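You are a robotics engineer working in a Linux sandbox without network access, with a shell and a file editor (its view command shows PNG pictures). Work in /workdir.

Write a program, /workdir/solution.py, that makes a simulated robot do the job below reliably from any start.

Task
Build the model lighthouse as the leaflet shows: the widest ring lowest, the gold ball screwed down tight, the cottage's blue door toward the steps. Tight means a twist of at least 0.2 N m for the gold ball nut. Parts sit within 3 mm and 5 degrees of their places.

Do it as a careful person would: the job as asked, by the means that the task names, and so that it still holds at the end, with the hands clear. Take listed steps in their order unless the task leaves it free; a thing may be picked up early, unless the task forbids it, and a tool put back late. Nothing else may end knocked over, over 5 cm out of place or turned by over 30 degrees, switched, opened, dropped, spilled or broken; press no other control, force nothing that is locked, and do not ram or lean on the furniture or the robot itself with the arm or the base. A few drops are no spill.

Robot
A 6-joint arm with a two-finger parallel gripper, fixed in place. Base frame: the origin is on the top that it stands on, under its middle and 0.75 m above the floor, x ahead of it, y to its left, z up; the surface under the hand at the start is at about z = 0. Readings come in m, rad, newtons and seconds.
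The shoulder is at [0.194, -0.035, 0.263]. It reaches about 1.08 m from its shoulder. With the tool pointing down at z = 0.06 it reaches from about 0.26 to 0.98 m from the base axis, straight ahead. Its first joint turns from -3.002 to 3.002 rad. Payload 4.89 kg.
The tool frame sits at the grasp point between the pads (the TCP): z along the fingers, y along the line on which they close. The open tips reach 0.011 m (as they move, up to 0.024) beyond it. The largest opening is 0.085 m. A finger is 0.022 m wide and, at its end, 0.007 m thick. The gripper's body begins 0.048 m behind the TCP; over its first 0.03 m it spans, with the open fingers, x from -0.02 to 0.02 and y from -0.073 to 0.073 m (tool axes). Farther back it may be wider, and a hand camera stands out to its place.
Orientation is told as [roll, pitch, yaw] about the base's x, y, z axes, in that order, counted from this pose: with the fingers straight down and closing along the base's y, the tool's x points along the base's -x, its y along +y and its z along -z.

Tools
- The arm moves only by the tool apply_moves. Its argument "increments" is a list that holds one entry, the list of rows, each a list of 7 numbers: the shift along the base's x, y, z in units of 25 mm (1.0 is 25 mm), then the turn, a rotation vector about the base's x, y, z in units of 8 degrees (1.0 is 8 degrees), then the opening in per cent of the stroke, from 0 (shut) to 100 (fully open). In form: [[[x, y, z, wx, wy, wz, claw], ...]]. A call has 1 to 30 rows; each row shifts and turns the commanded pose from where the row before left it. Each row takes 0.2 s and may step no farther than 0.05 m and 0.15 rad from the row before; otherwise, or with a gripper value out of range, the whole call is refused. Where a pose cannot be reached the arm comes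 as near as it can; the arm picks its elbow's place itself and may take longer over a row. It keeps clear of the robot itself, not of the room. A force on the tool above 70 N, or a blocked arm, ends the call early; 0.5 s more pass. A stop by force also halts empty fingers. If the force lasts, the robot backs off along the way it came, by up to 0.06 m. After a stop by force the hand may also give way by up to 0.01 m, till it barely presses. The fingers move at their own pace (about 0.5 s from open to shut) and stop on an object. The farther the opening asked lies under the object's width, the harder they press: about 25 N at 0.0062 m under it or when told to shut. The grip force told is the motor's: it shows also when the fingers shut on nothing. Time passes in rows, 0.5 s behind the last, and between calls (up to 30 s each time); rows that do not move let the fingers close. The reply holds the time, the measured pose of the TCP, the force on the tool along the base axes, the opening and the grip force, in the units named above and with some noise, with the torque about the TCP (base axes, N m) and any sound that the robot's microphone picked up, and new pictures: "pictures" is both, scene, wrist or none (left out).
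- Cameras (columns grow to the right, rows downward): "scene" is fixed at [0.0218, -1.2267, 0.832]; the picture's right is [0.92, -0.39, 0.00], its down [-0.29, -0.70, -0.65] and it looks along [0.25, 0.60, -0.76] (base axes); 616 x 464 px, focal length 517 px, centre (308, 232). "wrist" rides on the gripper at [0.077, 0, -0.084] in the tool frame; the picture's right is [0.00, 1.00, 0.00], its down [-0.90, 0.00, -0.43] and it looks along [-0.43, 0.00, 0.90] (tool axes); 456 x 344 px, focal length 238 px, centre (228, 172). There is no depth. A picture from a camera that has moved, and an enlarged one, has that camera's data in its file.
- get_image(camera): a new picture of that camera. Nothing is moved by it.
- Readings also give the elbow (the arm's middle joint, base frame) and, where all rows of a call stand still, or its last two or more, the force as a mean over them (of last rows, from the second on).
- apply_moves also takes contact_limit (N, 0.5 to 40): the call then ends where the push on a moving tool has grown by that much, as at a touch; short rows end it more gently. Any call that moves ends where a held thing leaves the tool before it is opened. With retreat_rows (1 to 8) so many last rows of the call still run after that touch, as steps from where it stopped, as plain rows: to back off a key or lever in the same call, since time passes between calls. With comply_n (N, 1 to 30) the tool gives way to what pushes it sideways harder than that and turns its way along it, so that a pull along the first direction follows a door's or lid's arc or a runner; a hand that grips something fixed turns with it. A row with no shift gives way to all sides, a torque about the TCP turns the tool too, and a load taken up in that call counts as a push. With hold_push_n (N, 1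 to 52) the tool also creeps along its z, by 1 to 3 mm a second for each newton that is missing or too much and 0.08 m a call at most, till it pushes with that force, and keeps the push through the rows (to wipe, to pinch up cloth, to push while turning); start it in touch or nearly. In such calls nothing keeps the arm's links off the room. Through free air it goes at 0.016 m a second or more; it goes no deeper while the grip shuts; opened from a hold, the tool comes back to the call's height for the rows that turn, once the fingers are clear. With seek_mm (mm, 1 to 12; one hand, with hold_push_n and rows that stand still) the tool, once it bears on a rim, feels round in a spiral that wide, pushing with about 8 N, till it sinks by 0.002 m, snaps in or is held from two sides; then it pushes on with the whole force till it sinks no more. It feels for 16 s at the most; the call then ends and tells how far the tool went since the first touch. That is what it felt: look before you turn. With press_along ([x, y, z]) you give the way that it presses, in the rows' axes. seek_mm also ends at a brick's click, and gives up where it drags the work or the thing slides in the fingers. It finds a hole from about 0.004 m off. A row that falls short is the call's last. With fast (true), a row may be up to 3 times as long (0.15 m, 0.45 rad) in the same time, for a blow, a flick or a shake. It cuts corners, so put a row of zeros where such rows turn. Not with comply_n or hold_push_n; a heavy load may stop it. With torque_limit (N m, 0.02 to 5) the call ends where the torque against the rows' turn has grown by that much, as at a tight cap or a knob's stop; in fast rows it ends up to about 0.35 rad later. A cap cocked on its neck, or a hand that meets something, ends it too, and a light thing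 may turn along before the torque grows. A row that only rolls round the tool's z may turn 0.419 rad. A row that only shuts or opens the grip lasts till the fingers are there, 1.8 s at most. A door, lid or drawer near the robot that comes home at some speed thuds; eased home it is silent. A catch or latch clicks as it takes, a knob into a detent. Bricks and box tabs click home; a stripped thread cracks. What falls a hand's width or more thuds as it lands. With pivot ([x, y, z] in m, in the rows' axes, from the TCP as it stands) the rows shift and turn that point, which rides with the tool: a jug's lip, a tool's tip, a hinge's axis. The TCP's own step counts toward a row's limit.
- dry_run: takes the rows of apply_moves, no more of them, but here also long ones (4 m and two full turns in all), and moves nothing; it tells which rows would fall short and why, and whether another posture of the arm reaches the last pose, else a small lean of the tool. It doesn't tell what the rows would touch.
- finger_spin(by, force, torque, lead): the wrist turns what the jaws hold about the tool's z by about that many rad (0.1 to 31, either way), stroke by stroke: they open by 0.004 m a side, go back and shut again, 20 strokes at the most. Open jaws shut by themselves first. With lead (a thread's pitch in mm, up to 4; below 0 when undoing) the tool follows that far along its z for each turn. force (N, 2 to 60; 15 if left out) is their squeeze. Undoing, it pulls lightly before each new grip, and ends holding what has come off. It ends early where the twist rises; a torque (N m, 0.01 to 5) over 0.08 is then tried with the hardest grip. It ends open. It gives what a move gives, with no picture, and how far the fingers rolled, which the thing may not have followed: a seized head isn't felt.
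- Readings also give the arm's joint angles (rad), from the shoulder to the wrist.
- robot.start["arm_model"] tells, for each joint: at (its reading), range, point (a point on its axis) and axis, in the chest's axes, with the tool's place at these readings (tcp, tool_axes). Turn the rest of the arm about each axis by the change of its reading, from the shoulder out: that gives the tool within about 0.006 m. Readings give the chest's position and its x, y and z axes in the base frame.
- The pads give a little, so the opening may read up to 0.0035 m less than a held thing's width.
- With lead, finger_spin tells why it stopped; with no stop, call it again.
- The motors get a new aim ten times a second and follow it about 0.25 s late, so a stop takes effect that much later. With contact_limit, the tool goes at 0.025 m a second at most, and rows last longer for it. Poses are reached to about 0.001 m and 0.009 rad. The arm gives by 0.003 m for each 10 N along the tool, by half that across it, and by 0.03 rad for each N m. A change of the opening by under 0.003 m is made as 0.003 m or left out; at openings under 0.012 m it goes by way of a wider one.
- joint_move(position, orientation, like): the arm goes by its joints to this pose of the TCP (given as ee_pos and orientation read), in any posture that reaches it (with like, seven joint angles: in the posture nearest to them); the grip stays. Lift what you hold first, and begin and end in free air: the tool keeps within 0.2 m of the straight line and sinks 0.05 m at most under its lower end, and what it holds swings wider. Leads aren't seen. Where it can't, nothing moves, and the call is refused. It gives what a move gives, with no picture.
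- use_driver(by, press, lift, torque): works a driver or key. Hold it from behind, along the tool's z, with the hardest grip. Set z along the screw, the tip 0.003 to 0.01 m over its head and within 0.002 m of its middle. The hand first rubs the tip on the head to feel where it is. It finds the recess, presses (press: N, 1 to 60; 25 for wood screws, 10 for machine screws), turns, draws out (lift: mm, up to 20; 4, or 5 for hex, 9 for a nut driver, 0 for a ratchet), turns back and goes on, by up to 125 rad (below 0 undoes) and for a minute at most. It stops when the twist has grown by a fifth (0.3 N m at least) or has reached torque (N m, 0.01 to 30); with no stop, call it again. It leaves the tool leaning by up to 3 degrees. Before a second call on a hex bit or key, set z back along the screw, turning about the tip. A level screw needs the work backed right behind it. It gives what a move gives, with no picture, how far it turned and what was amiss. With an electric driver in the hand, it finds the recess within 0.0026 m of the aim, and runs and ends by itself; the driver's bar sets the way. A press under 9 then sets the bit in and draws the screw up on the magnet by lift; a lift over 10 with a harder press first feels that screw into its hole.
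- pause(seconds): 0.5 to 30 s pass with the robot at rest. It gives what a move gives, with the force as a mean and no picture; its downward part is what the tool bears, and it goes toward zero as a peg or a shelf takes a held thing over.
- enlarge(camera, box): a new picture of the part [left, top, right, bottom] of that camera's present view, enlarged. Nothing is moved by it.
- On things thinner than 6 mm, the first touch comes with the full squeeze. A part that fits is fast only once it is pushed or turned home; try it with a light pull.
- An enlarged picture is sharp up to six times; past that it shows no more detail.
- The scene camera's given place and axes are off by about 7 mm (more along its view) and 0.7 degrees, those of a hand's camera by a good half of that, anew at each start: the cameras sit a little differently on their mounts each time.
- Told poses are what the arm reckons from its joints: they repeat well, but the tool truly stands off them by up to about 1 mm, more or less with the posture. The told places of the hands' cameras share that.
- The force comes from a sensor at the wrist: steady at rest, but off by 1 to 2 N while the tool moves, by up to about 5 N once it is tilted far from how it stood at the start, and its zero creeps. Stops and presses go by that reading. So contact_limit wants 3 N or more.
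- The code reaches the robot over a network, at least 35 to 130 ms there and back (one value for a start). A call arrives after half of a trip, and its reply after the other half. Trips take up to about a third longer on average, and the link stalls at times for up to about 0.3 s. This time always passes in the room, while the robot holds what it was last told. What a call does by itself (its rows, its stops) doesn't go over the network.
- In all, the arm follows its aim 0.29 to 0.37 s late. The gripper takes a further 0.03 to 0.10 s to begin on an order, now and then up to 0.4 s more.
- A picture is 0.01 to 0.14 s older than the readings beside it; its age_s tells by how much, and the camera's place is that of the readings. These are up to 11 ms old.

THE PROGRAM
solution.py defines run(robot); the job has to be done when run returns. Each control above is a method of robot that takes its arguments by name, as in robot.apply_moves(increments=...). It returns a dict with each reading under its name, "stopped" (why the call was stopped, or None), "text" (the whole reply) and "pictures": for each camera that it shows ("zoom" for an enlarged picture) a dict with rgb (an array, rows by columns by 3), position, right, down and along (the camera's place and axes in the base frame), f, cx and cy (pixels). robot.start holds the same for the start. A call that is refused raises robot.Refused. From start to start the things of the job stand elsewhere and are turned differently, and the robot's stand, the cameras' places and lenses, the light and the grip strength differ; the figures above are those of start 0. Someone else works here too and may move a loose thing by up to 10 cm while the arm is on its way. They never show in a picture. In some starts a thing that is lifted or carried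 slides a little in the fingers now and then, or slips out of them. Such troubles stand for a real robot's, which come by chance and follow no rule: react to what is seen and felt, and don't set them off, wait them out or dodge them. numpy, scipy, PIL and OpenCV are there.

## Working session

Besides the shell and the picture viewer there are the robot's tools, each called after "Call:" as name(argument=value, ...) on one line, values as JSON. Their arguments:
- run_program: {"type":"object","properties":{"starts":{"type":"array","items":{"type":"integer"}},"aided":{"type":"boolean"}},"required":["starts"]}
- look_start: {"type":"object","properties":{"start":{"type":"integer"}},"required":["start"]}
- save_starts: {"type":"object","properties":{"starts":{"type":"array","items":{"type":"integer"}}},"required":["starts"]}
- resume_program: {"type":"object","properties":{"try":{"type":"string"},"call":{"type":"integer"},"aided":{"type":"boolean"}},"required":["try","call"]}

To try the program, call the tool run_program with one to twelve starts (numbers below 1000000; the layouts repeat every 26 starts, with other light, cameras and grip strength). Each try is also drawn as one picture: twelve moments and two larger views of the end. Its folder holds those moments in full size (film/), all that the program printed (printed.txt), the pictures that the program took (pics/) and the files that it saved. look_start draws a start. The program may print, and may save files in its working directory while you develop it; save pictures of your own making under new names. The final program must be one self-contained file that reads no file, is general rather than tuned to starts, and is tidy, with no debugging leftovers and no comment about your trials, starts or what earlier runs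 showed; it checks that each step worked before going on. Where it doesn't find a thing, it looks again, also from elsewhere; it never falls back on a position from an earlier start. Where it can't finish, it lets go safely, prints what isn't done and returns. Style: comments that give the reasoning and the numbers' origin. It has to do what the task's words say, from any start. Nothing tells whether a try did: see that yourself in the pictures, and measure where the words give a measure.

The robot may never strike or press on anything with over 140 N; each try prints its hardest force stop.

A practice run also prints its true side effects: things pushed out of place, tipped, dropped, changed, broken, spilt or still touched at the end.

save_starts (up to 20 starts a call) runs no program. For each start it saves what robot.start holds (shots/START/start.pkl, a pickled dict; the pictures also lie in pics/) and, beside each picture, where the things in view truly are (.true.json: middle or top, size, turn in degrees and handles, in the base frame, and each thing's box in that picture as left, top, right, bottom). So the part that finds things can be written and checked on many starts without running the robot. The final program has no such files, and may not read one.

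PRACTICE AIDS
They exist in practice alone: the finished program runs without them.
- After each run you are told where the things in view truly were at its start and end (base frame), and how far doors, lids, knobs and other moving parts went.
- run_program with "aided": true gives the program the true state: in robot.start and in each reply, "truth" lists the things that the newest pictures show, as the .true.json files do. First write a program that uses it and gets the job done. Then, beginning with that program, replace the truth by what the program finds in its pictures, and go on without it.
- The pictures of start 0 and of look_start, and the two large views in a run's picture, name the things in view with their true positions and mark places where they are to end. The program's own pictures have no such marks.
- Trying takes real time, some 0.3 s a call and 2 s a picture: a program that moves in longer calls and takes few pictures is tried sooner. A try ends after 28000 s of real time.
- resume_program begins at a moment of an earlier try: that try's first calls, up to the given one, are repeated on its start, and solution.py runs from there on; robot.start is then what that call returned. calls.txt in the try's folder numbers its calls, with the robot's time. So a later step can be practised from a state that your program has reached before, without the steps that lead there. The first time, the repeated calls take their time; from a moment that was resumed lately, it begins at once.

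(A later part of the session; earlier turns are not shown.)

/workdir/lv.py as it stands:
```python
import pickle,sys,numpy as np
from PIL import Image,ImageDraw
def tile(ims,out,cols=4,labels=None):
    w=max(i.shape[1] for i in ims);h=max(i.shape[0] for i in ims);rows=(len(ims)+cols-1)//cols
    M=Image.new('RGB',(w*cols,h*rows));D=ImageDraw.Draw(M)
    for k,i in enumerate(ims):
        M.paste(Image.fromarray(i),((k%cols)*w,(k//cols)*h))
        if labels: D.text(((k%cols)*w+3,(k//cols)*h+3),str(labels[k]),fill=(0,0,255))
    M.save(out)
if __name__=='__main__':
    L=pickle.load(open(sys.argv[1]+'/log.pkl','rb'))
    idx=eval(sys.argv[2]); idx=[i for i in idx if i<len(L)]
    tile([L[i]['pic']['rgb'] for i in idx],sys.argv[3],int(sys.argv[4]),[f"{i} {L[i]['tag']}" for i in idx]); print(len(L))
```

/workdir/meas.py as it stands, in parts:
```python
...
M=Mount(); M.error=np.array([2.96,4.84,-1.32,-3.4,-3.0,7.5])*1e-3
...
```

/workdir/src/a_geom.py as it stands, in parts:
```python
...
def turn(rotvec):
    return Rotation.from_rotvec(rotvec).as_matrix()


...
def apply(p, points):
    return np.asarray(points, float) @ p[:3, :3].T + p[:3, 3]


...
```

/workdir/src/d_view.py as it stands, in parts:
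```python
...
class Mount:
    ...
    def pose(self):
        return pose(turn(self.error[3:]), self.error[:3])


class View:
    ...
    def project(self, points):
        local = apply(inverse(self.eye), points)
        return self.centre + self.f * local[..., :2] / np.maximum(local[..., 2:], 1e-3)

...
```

View /workdir/v/a.png

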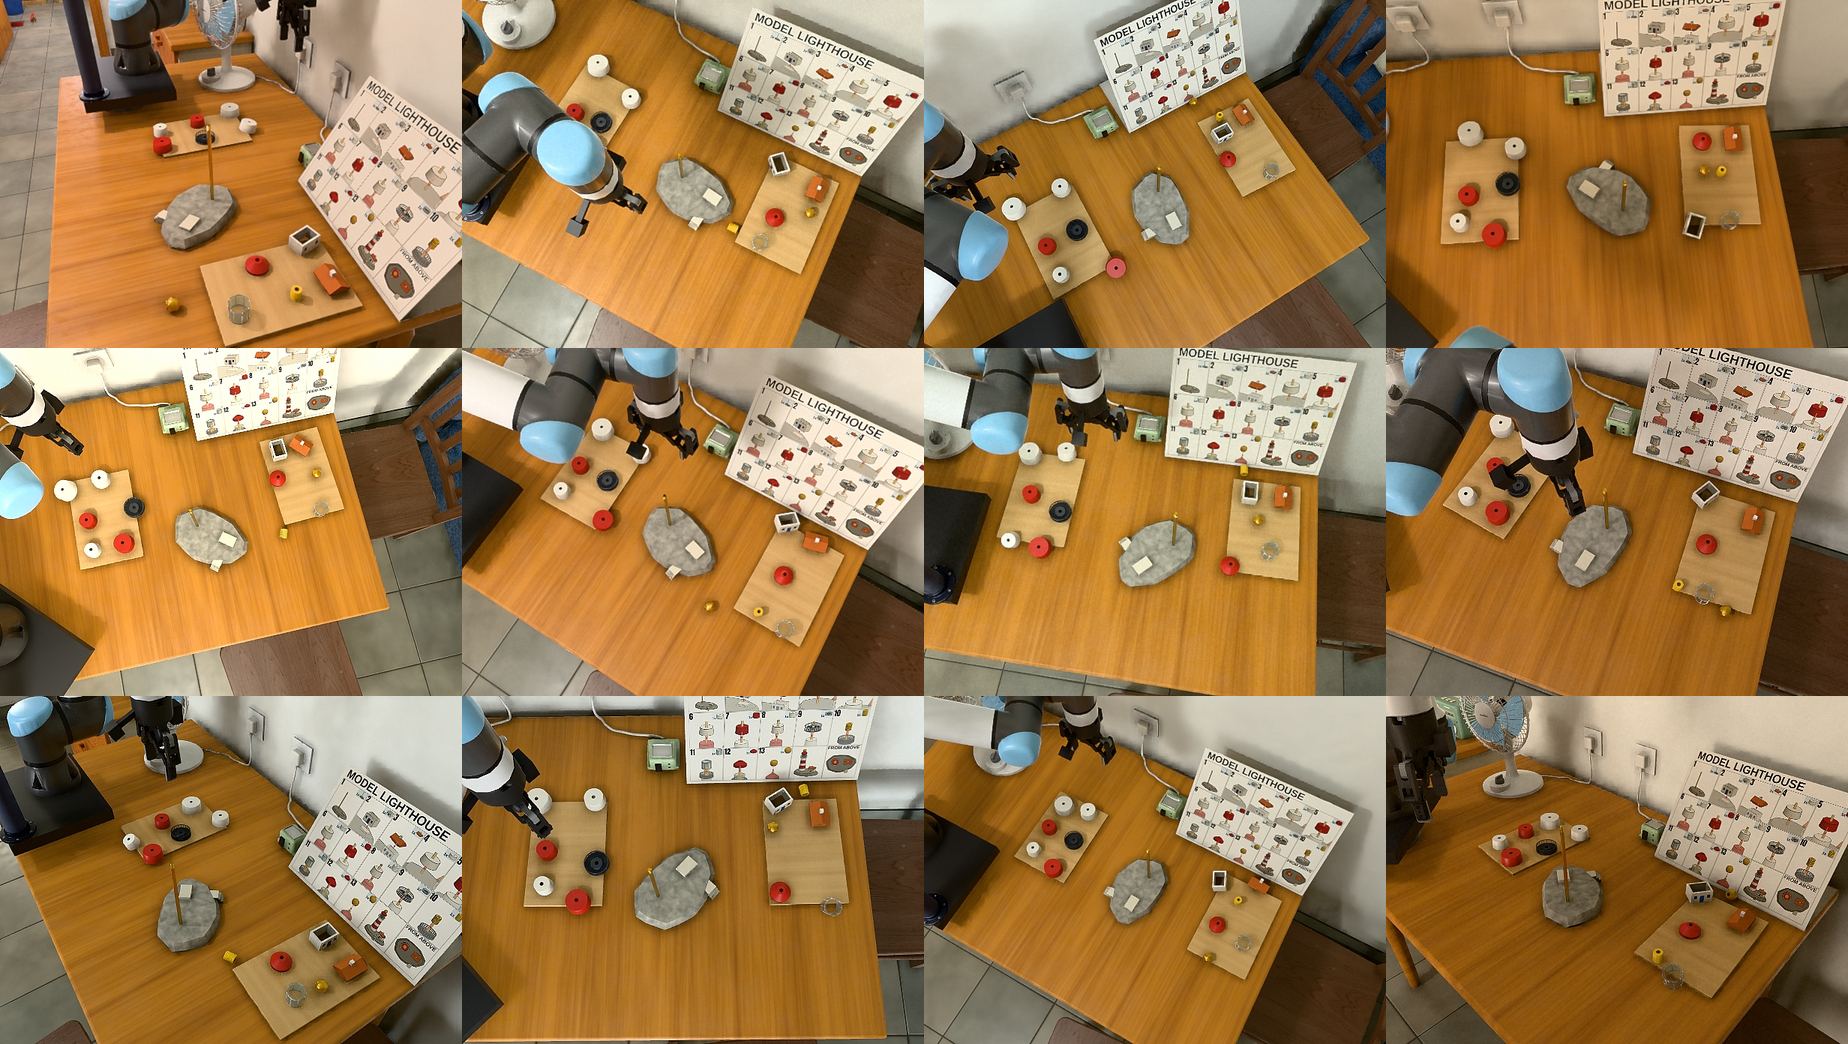

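View /workdir/v/b.png

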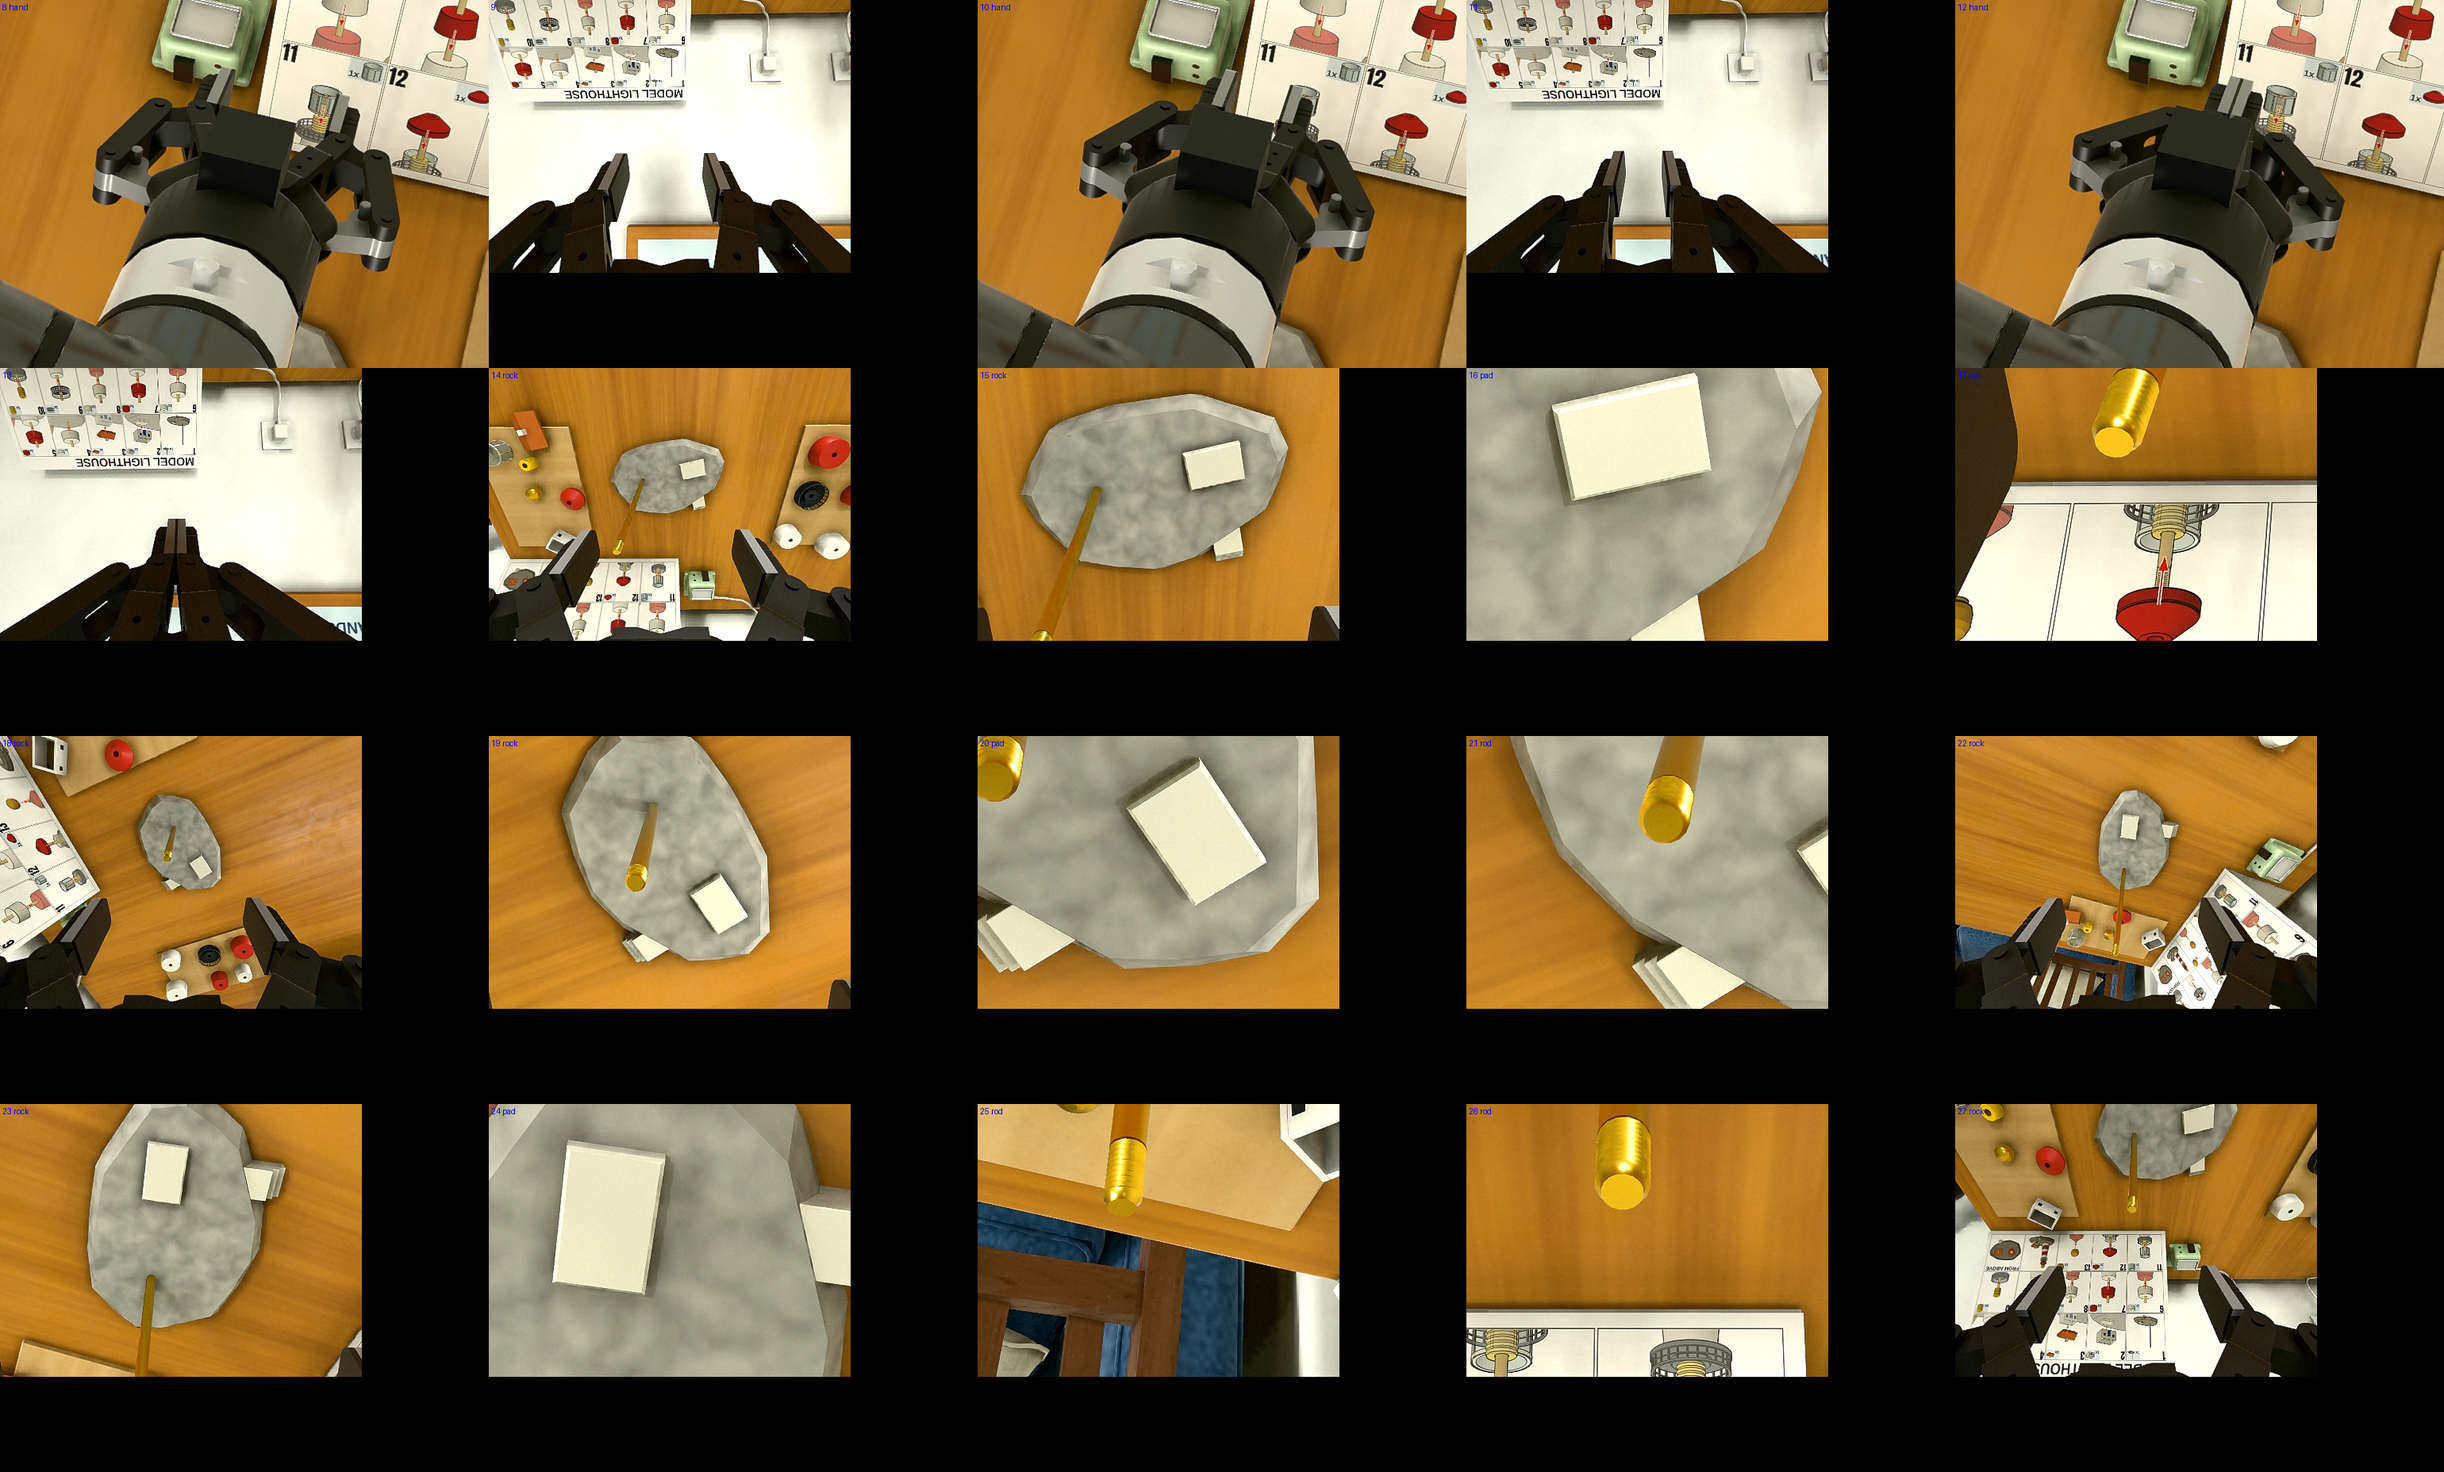

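```bash
cd /workdir; cat > m6.py <<'E'
from meas import *
t=[x for l in L5 if l['truth'] for x in l['truth'] if 'rock' in x['name']][0]; print(t)
M.error=np.array([3.2,4.8,-0.8,-3.4,-4.2,4.3])*1e-3
W=pose(turn([0,0,t['yaw']*DEG]),[*t['centre'][:2],0]); W=W@pose(None,[-0.044,0.0176,0])
ims=[];S=3.2
for z in (0.024,0.0):
  for i in (15,19,23):
    x,y=np.meshgrid(np.arange(-80,170,1/S),np.arange(80,-110,-1/S))
    P=apply(W,np.stack([x*MM,y*MM,0*x+z],-1)); uv=V5[i].project(P).astype(np.float32)
    im=cv2.remap(V5[i].picture['rgb'],uv,None,cv2.INTER_CUBIC)
    for gx in range(-80,170,20):
      for gy in range(-100,80,20):
        c=(int((gx+80)*S),int((80-gy)*S)); cv2.circle(im,c,1,(0,0,255),-1)
        if gy==-100: cv2.putText(im,str(gx),c,0,0.4,(0,0,255))
        if gx==-80: cv2.putText(im,str(gy),c,0,0.4,(0,0,255))
    ims.append(im)
tile(ims,'v/a.png',3)
E
python3 m6.py
```

```text
{'name': 'grey model rock', 'centre': [0.269, -0.598, 0.112], 'size': [0.221, 0.15, 0.223], 'yaw': 103.0, 'tilt': 0, 'foot_top_z': [0.0, 0.223]}
```

View /workdir/v/a.png

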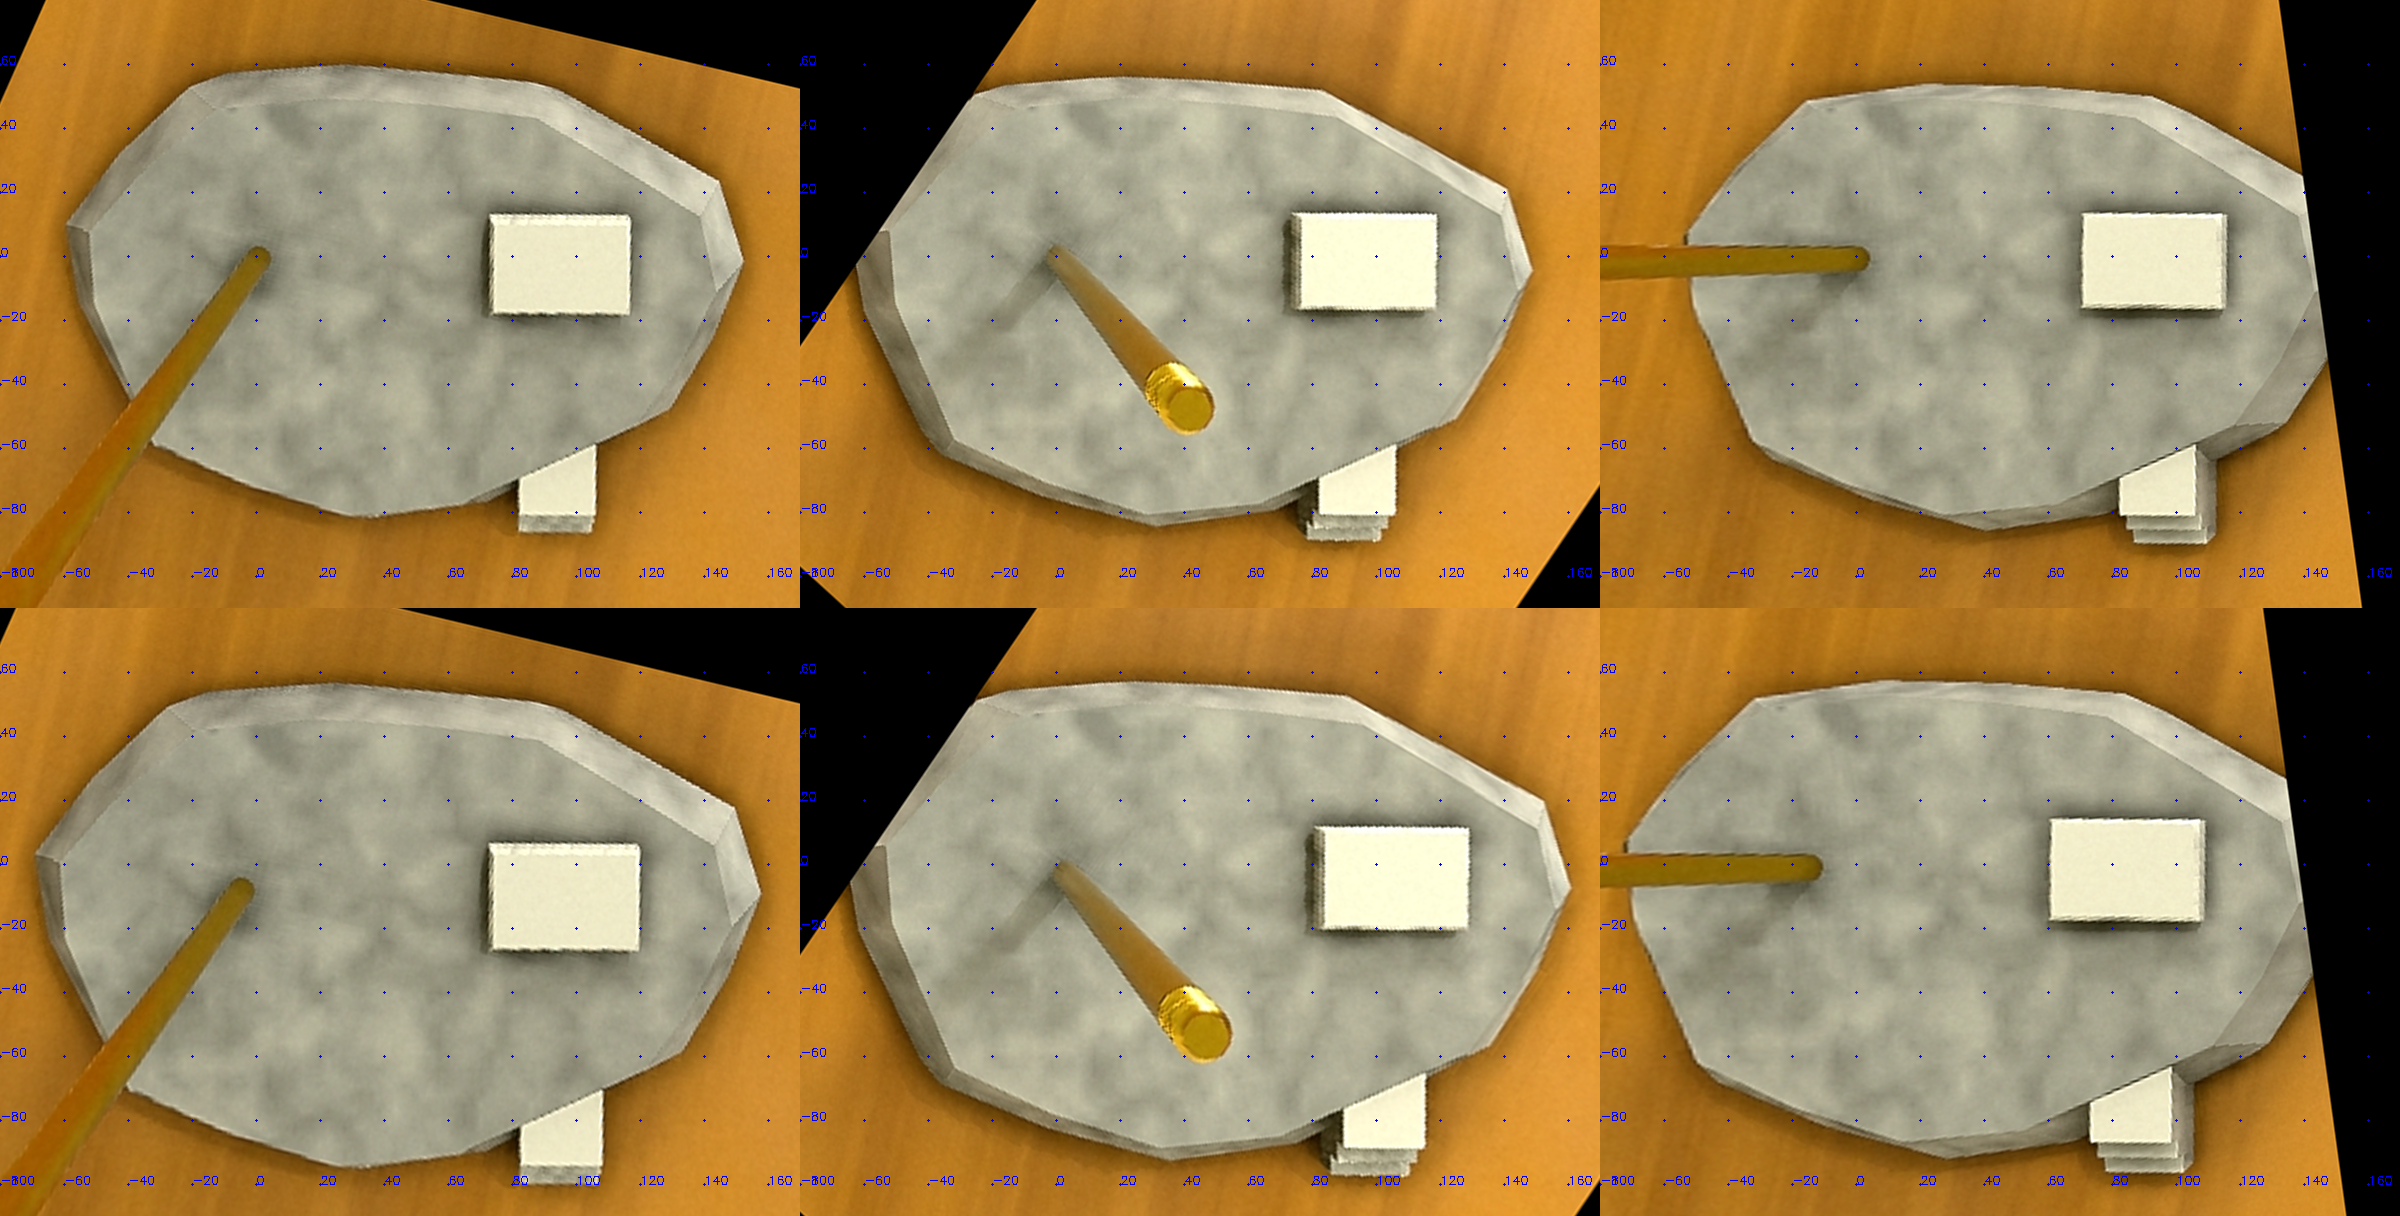

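```bash
cd /workdir; cat m3.py m4.py m5.py | head -120; python3 - <<'E'
import pickle
for r in ('004','005','006'):
    L=pickle.load(open(f'runs/{r}_start2/log.pkl','rb')); print(r,[(i,l['tag'][:14]) for i,l in enumerate(L) if l['tag']])
s=pickle.load(open('shots/2/start.pkl','rb')); print(s['arm_model']); print({k:v for k,v in s.items() if k not in('pictures','arm_model','truth')})
E
```

```text
exec(open('meas.py').read())
M.error=np.array([3.2,4.8,-0.8,-3.4,-4.2,4.3])*1e-3
T={}
for l in L4+L5:
    for t in l['truth'] or []: T[t['name']]=t
def views(n): return [v for v,l in zip(V4,L4) if l['tag']==n]+[v for v,l in zip(V5,L5) if l['tag']==n]
ring=lambda rb,rt,h,rh: Shape(Lathe([(rh,0),(rb,0),(rt,h),(rh,h)]))
ims=[]
def go(n,make,par,extra=[]):
    t=T[n]; W=pose(turn(UP*t['yaw']*DEG),[*t['centre'][:2],0.008]); vs=views(n)+extra
    sp=np.array([.01,.01,.0003,.002,.002,.1])
    F=fit(make(*par),W,vs,1.5*MM,sp)
    par,F=fitgeo(make,par,F.pose,vs,(.6,.4,.3,.2,.15,.15),sp); print(n,np.round(par,2),round(F.score,2),np.round((F.pose[:3,3]-W[:3,3])*1e3,2),np.round(F.pose[:2,2]/DEG,2),np.round(F.shifts.ravel()*1e3,2))
    ims.extend(draw(v,[(make(*par),shifted(F.pose,s))],1) for v,s in zip(vs,F.shifts))
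for k,n in enumerate(['widest white tower ring','wide red tower ring','middle white tower ring','narrow red tower ring','narrowest white tower ring']):
    go(n,ring,[30-2.3*k,27.7-2.3*k,26,4.6])
ims=ims[:2]
go('gallery',lambda r,ri,h,hf,rb,rb2,hb,rh:Shape(Lathe([(rh,0),(r,0),(r,hf),(rb2,hf),(rb,hb),(rh,hb)]),Lathe([(ri,h-1.5),(r,h-1.5),(r,h),(ri,h)])),[29,27.5,16,4,14,15,8,4.6])
go('yellow lens',lambda r,rt,h,rh:Shape(Lathe([(rh,0),(rt,0),(r,2),(r,h-2),(rt,h),(rh,h)],step=1.2*MM)),[10,9,24,4.6])
go('lantern glass',lambda r,ri,h,hb:Shape(Lathe([(ri,0),(r,0),(r,h),(ri,h)],opaque=False)),[18.5,16,32,3],[V5[33]])
go('round red roof',lambda r,h1,rt,h,rh:Shape(Lathe([(rh,0),(r,0),(r,h1),(rt,h),(rh,h)])),[24,6,10,21,4.6],[V5[32]])
go('white cottage',lambda a,b,h,w:Shape(Block(box((-a,a),(b-w,b),(0,h))),Block(box((-a,a),(-b,w-b),(0,h))),Block(box((a-w,a),(-b,b),(0,h))),Block(box((-a,w-a),(-b,b),(0,h)))),[26,18.5,30,3.5])
go('cottage roof',lambda a,b,z0,z1,z2,c,z3,cx:Shape(Block(box((-a,a),(-b,b),(z0,z1))+box((-a,a),(0,),(z2,))),Block(box((cx-c,cx+c),(-c,c),(15,z3)))),[29,22,5,9,24,3.5,33,0])
tile(ims,'v/a.png',4)
exec(open('meas.py').read())
L=pickle.load(open('runs/006_start2/log.pkl','rb')); S=Mount()
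V=[View(l['pic'],S if l['cam'].startswith('scene') else M) for l in L]
def ortho(i,axis,c,rng=((-0.16,0.04),(-0.10,0.11)),s=4500,off=(0,0,0)):
    T=pose(L[i]['R'],L[i]['p'])
    z=np.arange(*rng[0],1/s); a=np.arange(*rng[1],1/s); Z,A=np.meshgrid(z,a)
    P=np.stack([np.full_like(Z,c),A,Z] if axis==0 else [A,np.full_like(Z,c),Z],-1)
    im=V[i].colours(V[i].project(apply(T,P)+off),0.5); im=(255*(im/255)**0.6).astype(np.uint8).copy()
    for k in np.arange(np.ceil(rng[0][0]*100),rng[0][1]*100):
        x=int((k/100-rng[0][0])*s); cv2.line(im,(x,0),(x,len(a)),(0,255,255) if k else (255,0,0),1); cv2.putText(im,str(int(k*10)),(x+1,12),0,0.35,(0,0,255))
    for k in np.arange(np.ceil(rng[1][0]*100),rng[1][1]*100):
        y=int((k/100-rng[1][0])*s); cv2.line(im,(0,y),(len(z),y),(0,255,255) if k else (255,0,0),1); cv2.putText(im,str(int(k*10)),(1,y-1),0,0.35,(0,0,255))
    return im
# scene camera offset from held parts
ring=Shape(Lathe([(4.5,0),(27,0),(27.75,.8),(25.2,26),(4.5,26)]))
T14=pose(L[14]['R'],L[14]['p']); T15=pose(L[15]['R'],L[15]['p'])
F=fit(ring,pose(None,[0.215,-0.3137,0.096]),[V[14]],2*MM); H=inverse(T14)@F.pose; print(F.score,H[:3,3]*1e3,H[:3,2])
best=None
for dx in range(-15,16,5):
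  for dy in range(-15,16,5):
    F=fit(ring,shifted(T15@H,[dx*MM,dy*MM,0]),[V[15]],4*MM,np.array([.02,.02,.02,.01,.01,.01]))
    if best is None or F.score>best.score: best=F
off=best.pose[:3,3]-(T15@H)[:3,3]; print(best.score,off)
pts=[((528,94),(478,348))]
T=pose(L[0]['R'],L[0]['p'])
tile([ortho(0,0,-0.011,off=off),ortho(1,0,-0.011,off=off),ortho(9,1,0,off=off),ortho(4,1,0,off=off)],'v/a.png',2)
exec(open('meas.py').read())
M.error=np.array([3.2,4.8,-0.8,-3.4,-4.2,4.3])*1e-3
L=pickle.load(open('runs/006_start2/log.pkl','rb')); S=Mount()
V=[View(l['pic'],S if l['cam'].startswith('scene') else M) for l in L]
T={}
for l in L4+L5:
    for t in l['truth'] or []: T[t['name']]=t
def views(n): return [v for v,l in zip(V4,L4) if l['tag']==n]+[v for v,l in zip(V5,L5) if l['tag']==n]
ims=[]
def go(n,make,par,extra=[],W=None,sp=np.array([.01,.01,.00003,.002,.002,.1]),vs=None):
    t=T[n]; W=pose(turn(UP*t['yaw']*DEG),[*t['centre'][:2],0.0081]) if W is None else W; vs=views(n)+extra if vs is None else vs
    F=fit(make(*par),W,vs,1.5*MM,sp)
    par,F=fitgeo(make,par,F.pose,vs,(.6,.4,.3,.2,.15,.15),sp); print(n,np.round(par,2),round(F.score,2),np.round((F.pose[:3,3]-W[:3,3])*1e3,2),np.round(F.pose[:2,2]/DEG,2),np.round(F.shifts.ravel()*1e3,2))
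    ims.extend(draw(v,[(make(*par),shifted(F.pose,s))],1.3) for v,s in zip(vs,F.shifts))
go('gold ball nut',lambda rn,hn,r1,h1,h2,h3,r4,h4,r5,h5,h:Shape(Lathe([(0,12),(4,12),(4,0),(rn,0),(rn,hn),(r1,h1),(13,h2),(13,h3),(r4,h4),(r5,h5),(0,h)],step=1.2*MM,crease=45*DEG)),[8.5,2.5,11,4,8,14,10.5,19,6,22,23],[V5[35],V5[32]])
go('gallery',lambda r,ri,h,h2,hf,rb,rb2,hb,h0:Shape(Lathe([(4.5,0),(r-1,0),(r,h0),(r,hf),(rb2,hf),(rb,hb),(4.5,hb)]),Lathe([(ri,h2),(r,h2),(r,h),(ri,h)])),[28.5,26.7,15.3,14,4.2,13.6,15.2,8,1],[V[12]][:0])
ring=Shape(Lathe([(4.5,0),(27,0),(27.75,.8),(25.2,26),(4.5,26)]))
F=fit(ring,pose(None,[0.215,-0.3137,0.096]),[V[14]],2*MM); print(F.score); ims.append(draw(V[14],[(ring,F.pose)],1.3))
print({k:v for k,v in L[14]['pic'].items() if k!='rgb'})
tile(ims,'v/a.png',3)
004 [(0, 'widest white t'), (1, 'widest white t'), (2, 'wide red tower'), (3, 'wide red tower'), (4, 'middle white t'), (5, 'middle white t'), (6, 'narrow red tow'), (7, 'narrow red tow'), (8, 'narrowest whit'), (9, 'narrowest whit'), (10, 'gallery'), (11, 'gallery'), (12, 'yellow lens'), (13, 'yellow lens'), (14, 'lantern glass'), (15, 'lantern glass'), (16, 'round red roof'), (17, 'round red roof'), (18, 'white cottage'), (19, 'white cottage'), (20, 'cottage roof'), (21, 'cottage roof'), (22, 'gold ball nut'), (23, 'gold ball nut')]
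005 [(0, 'hand'), (1, 'hand'), (2, 'hand'), (3, 'hand'), (4, 'hand'), (5, 'hand'), (6, 'hand'), (8, 'hand'), (10, 'hand'), (12, 'hand'), (14, 'rock'), (15, 'rock'), (16, 'pad'), (17, 'rod'), (18, 'rock'), (19, 'rock'), (20, 'pad'), (21, 'rod'), (22, 'rock'), (23, 'rock'), (24, 'pad'), (25, 'rod'), (26, 'rod'), (27, 'rock'), (28, 'rod'), (29, 'rock'), (30, 'rod'), (31, 'rock'), (32, 'cottage roof'), (33, 'cottage roof'), (34, 'lantern glass'), (35, 'yellow lens'), (36, 'gold ball nut'), (37, 'round red roof'), (38, 'white cottage')]
006 [(0, 'hand'), (1, 'hand'), (2, 'arm'), (3, 'hand'), (4, 'hand'), (5, 'arm'), (6, 'hand'), (7, 'hand'), (8, 'arm'), (9, 'hand'), (10, 'hand'), (11, 'arm'), (12, 'gallery'), (13, 'gallery'), (14, 'wide red tower'), (15, 'wide red tower'), (16, 'wide red tower'), (17, 'round red roof'), (18, 'round red roof'), (19, 'cottage roof'), (20, 'cottage roof'), (21, 'gold ball nut'), (22, 'gold ball nut')]
{'at': [-0.79936, -0.20106, 0.0, 2.1876, 1.98636, 1.57132, -0.79884], 'range': [[-2.96706, 2.96706], [-1.65806, 1.95477], [0.0, 0.0], [0.03491, 2.86234], [-1.15192, 4.76475], [-2.96706, 2.96706], [-3.05433, 3.05433]], 'point': [[0.06, 0.0, 0.0], [0.1589, 0.0962, 0.0], [0.1589, 0.0962, 0.0], [0.0058, 0.0657, 0.4165], [0.2558, -0.1914, 0.2582], [0.3469, -0.1028, 0.2582], [0.4166, -0.1746, 0.1582]], 'axis': [[0.0, 0.0, 1.0], [0.717, 0.6971, 0.0], [0.0, 0.0, 0.0], [0.717, 0.6971, 0.0], [-0.717, -0.6971, 0.0], [-0.6971, 0.717, 0.0001], [-0.0004, -0.0003, -1.0]], 'slides': [False, False, False, False, False, False, False], 'tcp': [0.4165, -0.1746, 0.0161], 'tool_axes': [[-1.0, 0.0007, 0.0004], [0.0007, 1.0, -0.0003], [-0.0004, -0.0003, -1.0]]}
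{'stopped': None, 'text': 'time: 0.0\nee_pos: [0.4166, -0.1746, 0.2791]\norientation: [0.0, 0.0, 0.0]\nft_force: [0.1, 0.2, -0.3]\nwrist_torque: [-0.03, 0.01, 0.0]\nopening: 0.0852\ngrip_force: 0.1\njoint angles: [-0.799, -0.201, 0.0, 2.187, 1.986, 1.571, -0.799]\nelbow: [0.0059, 0.0662, 0.6791]\nchest position: [0.0, 0.0, 0.263]\nchest axes: [[1.0, 0.0, 0.0], [0.0, 1.0, 0.0], [0.0, 0.0, 1.0]]', 'time': 0.0, 'ee_pos': [0.4166, -0.1746, 0.2791], 'orientation': [0.0, 0.0, 0.0], 'ft_force': [0.1, 0.2, -0.3], 'wrist_torque': [-0.03, 0.01, 0.0], 'opening': 0.0852, 'grip_force': 0.1, 'joint angles': [-0.799, -0.201, 0.0, 2.187, 1.986, 1.571, -0.799], 'elbow': [0.0059, 0.0662, 0.6791], 'chest position': [0.0, 0.0, 0.263], 'chest axes': [[1.0, 0.0, 0.0], [0.0, 1.0, 0.0], [0.0, 0.0, 1.0]]}
```

```bash
cd /workdir; python3 lv.py runs/004_start2 "range(0,24,2)" v/a.png 4; python3 - <<'E'
import pickle
from lv import tile
L=pickle.load(open('runs/005_start2/log.pkl','rb')); K=pickle.load(open('runs/006_start2/log.pkl','rb'))
tile([L[i]['pic']['rgb'] for i in (32,33,34,35,36,38)]+[K[i]['pic']['rgb'] for i in (12,14,17,19,21)],'v/b.png',4)
E
```

```text
24
```

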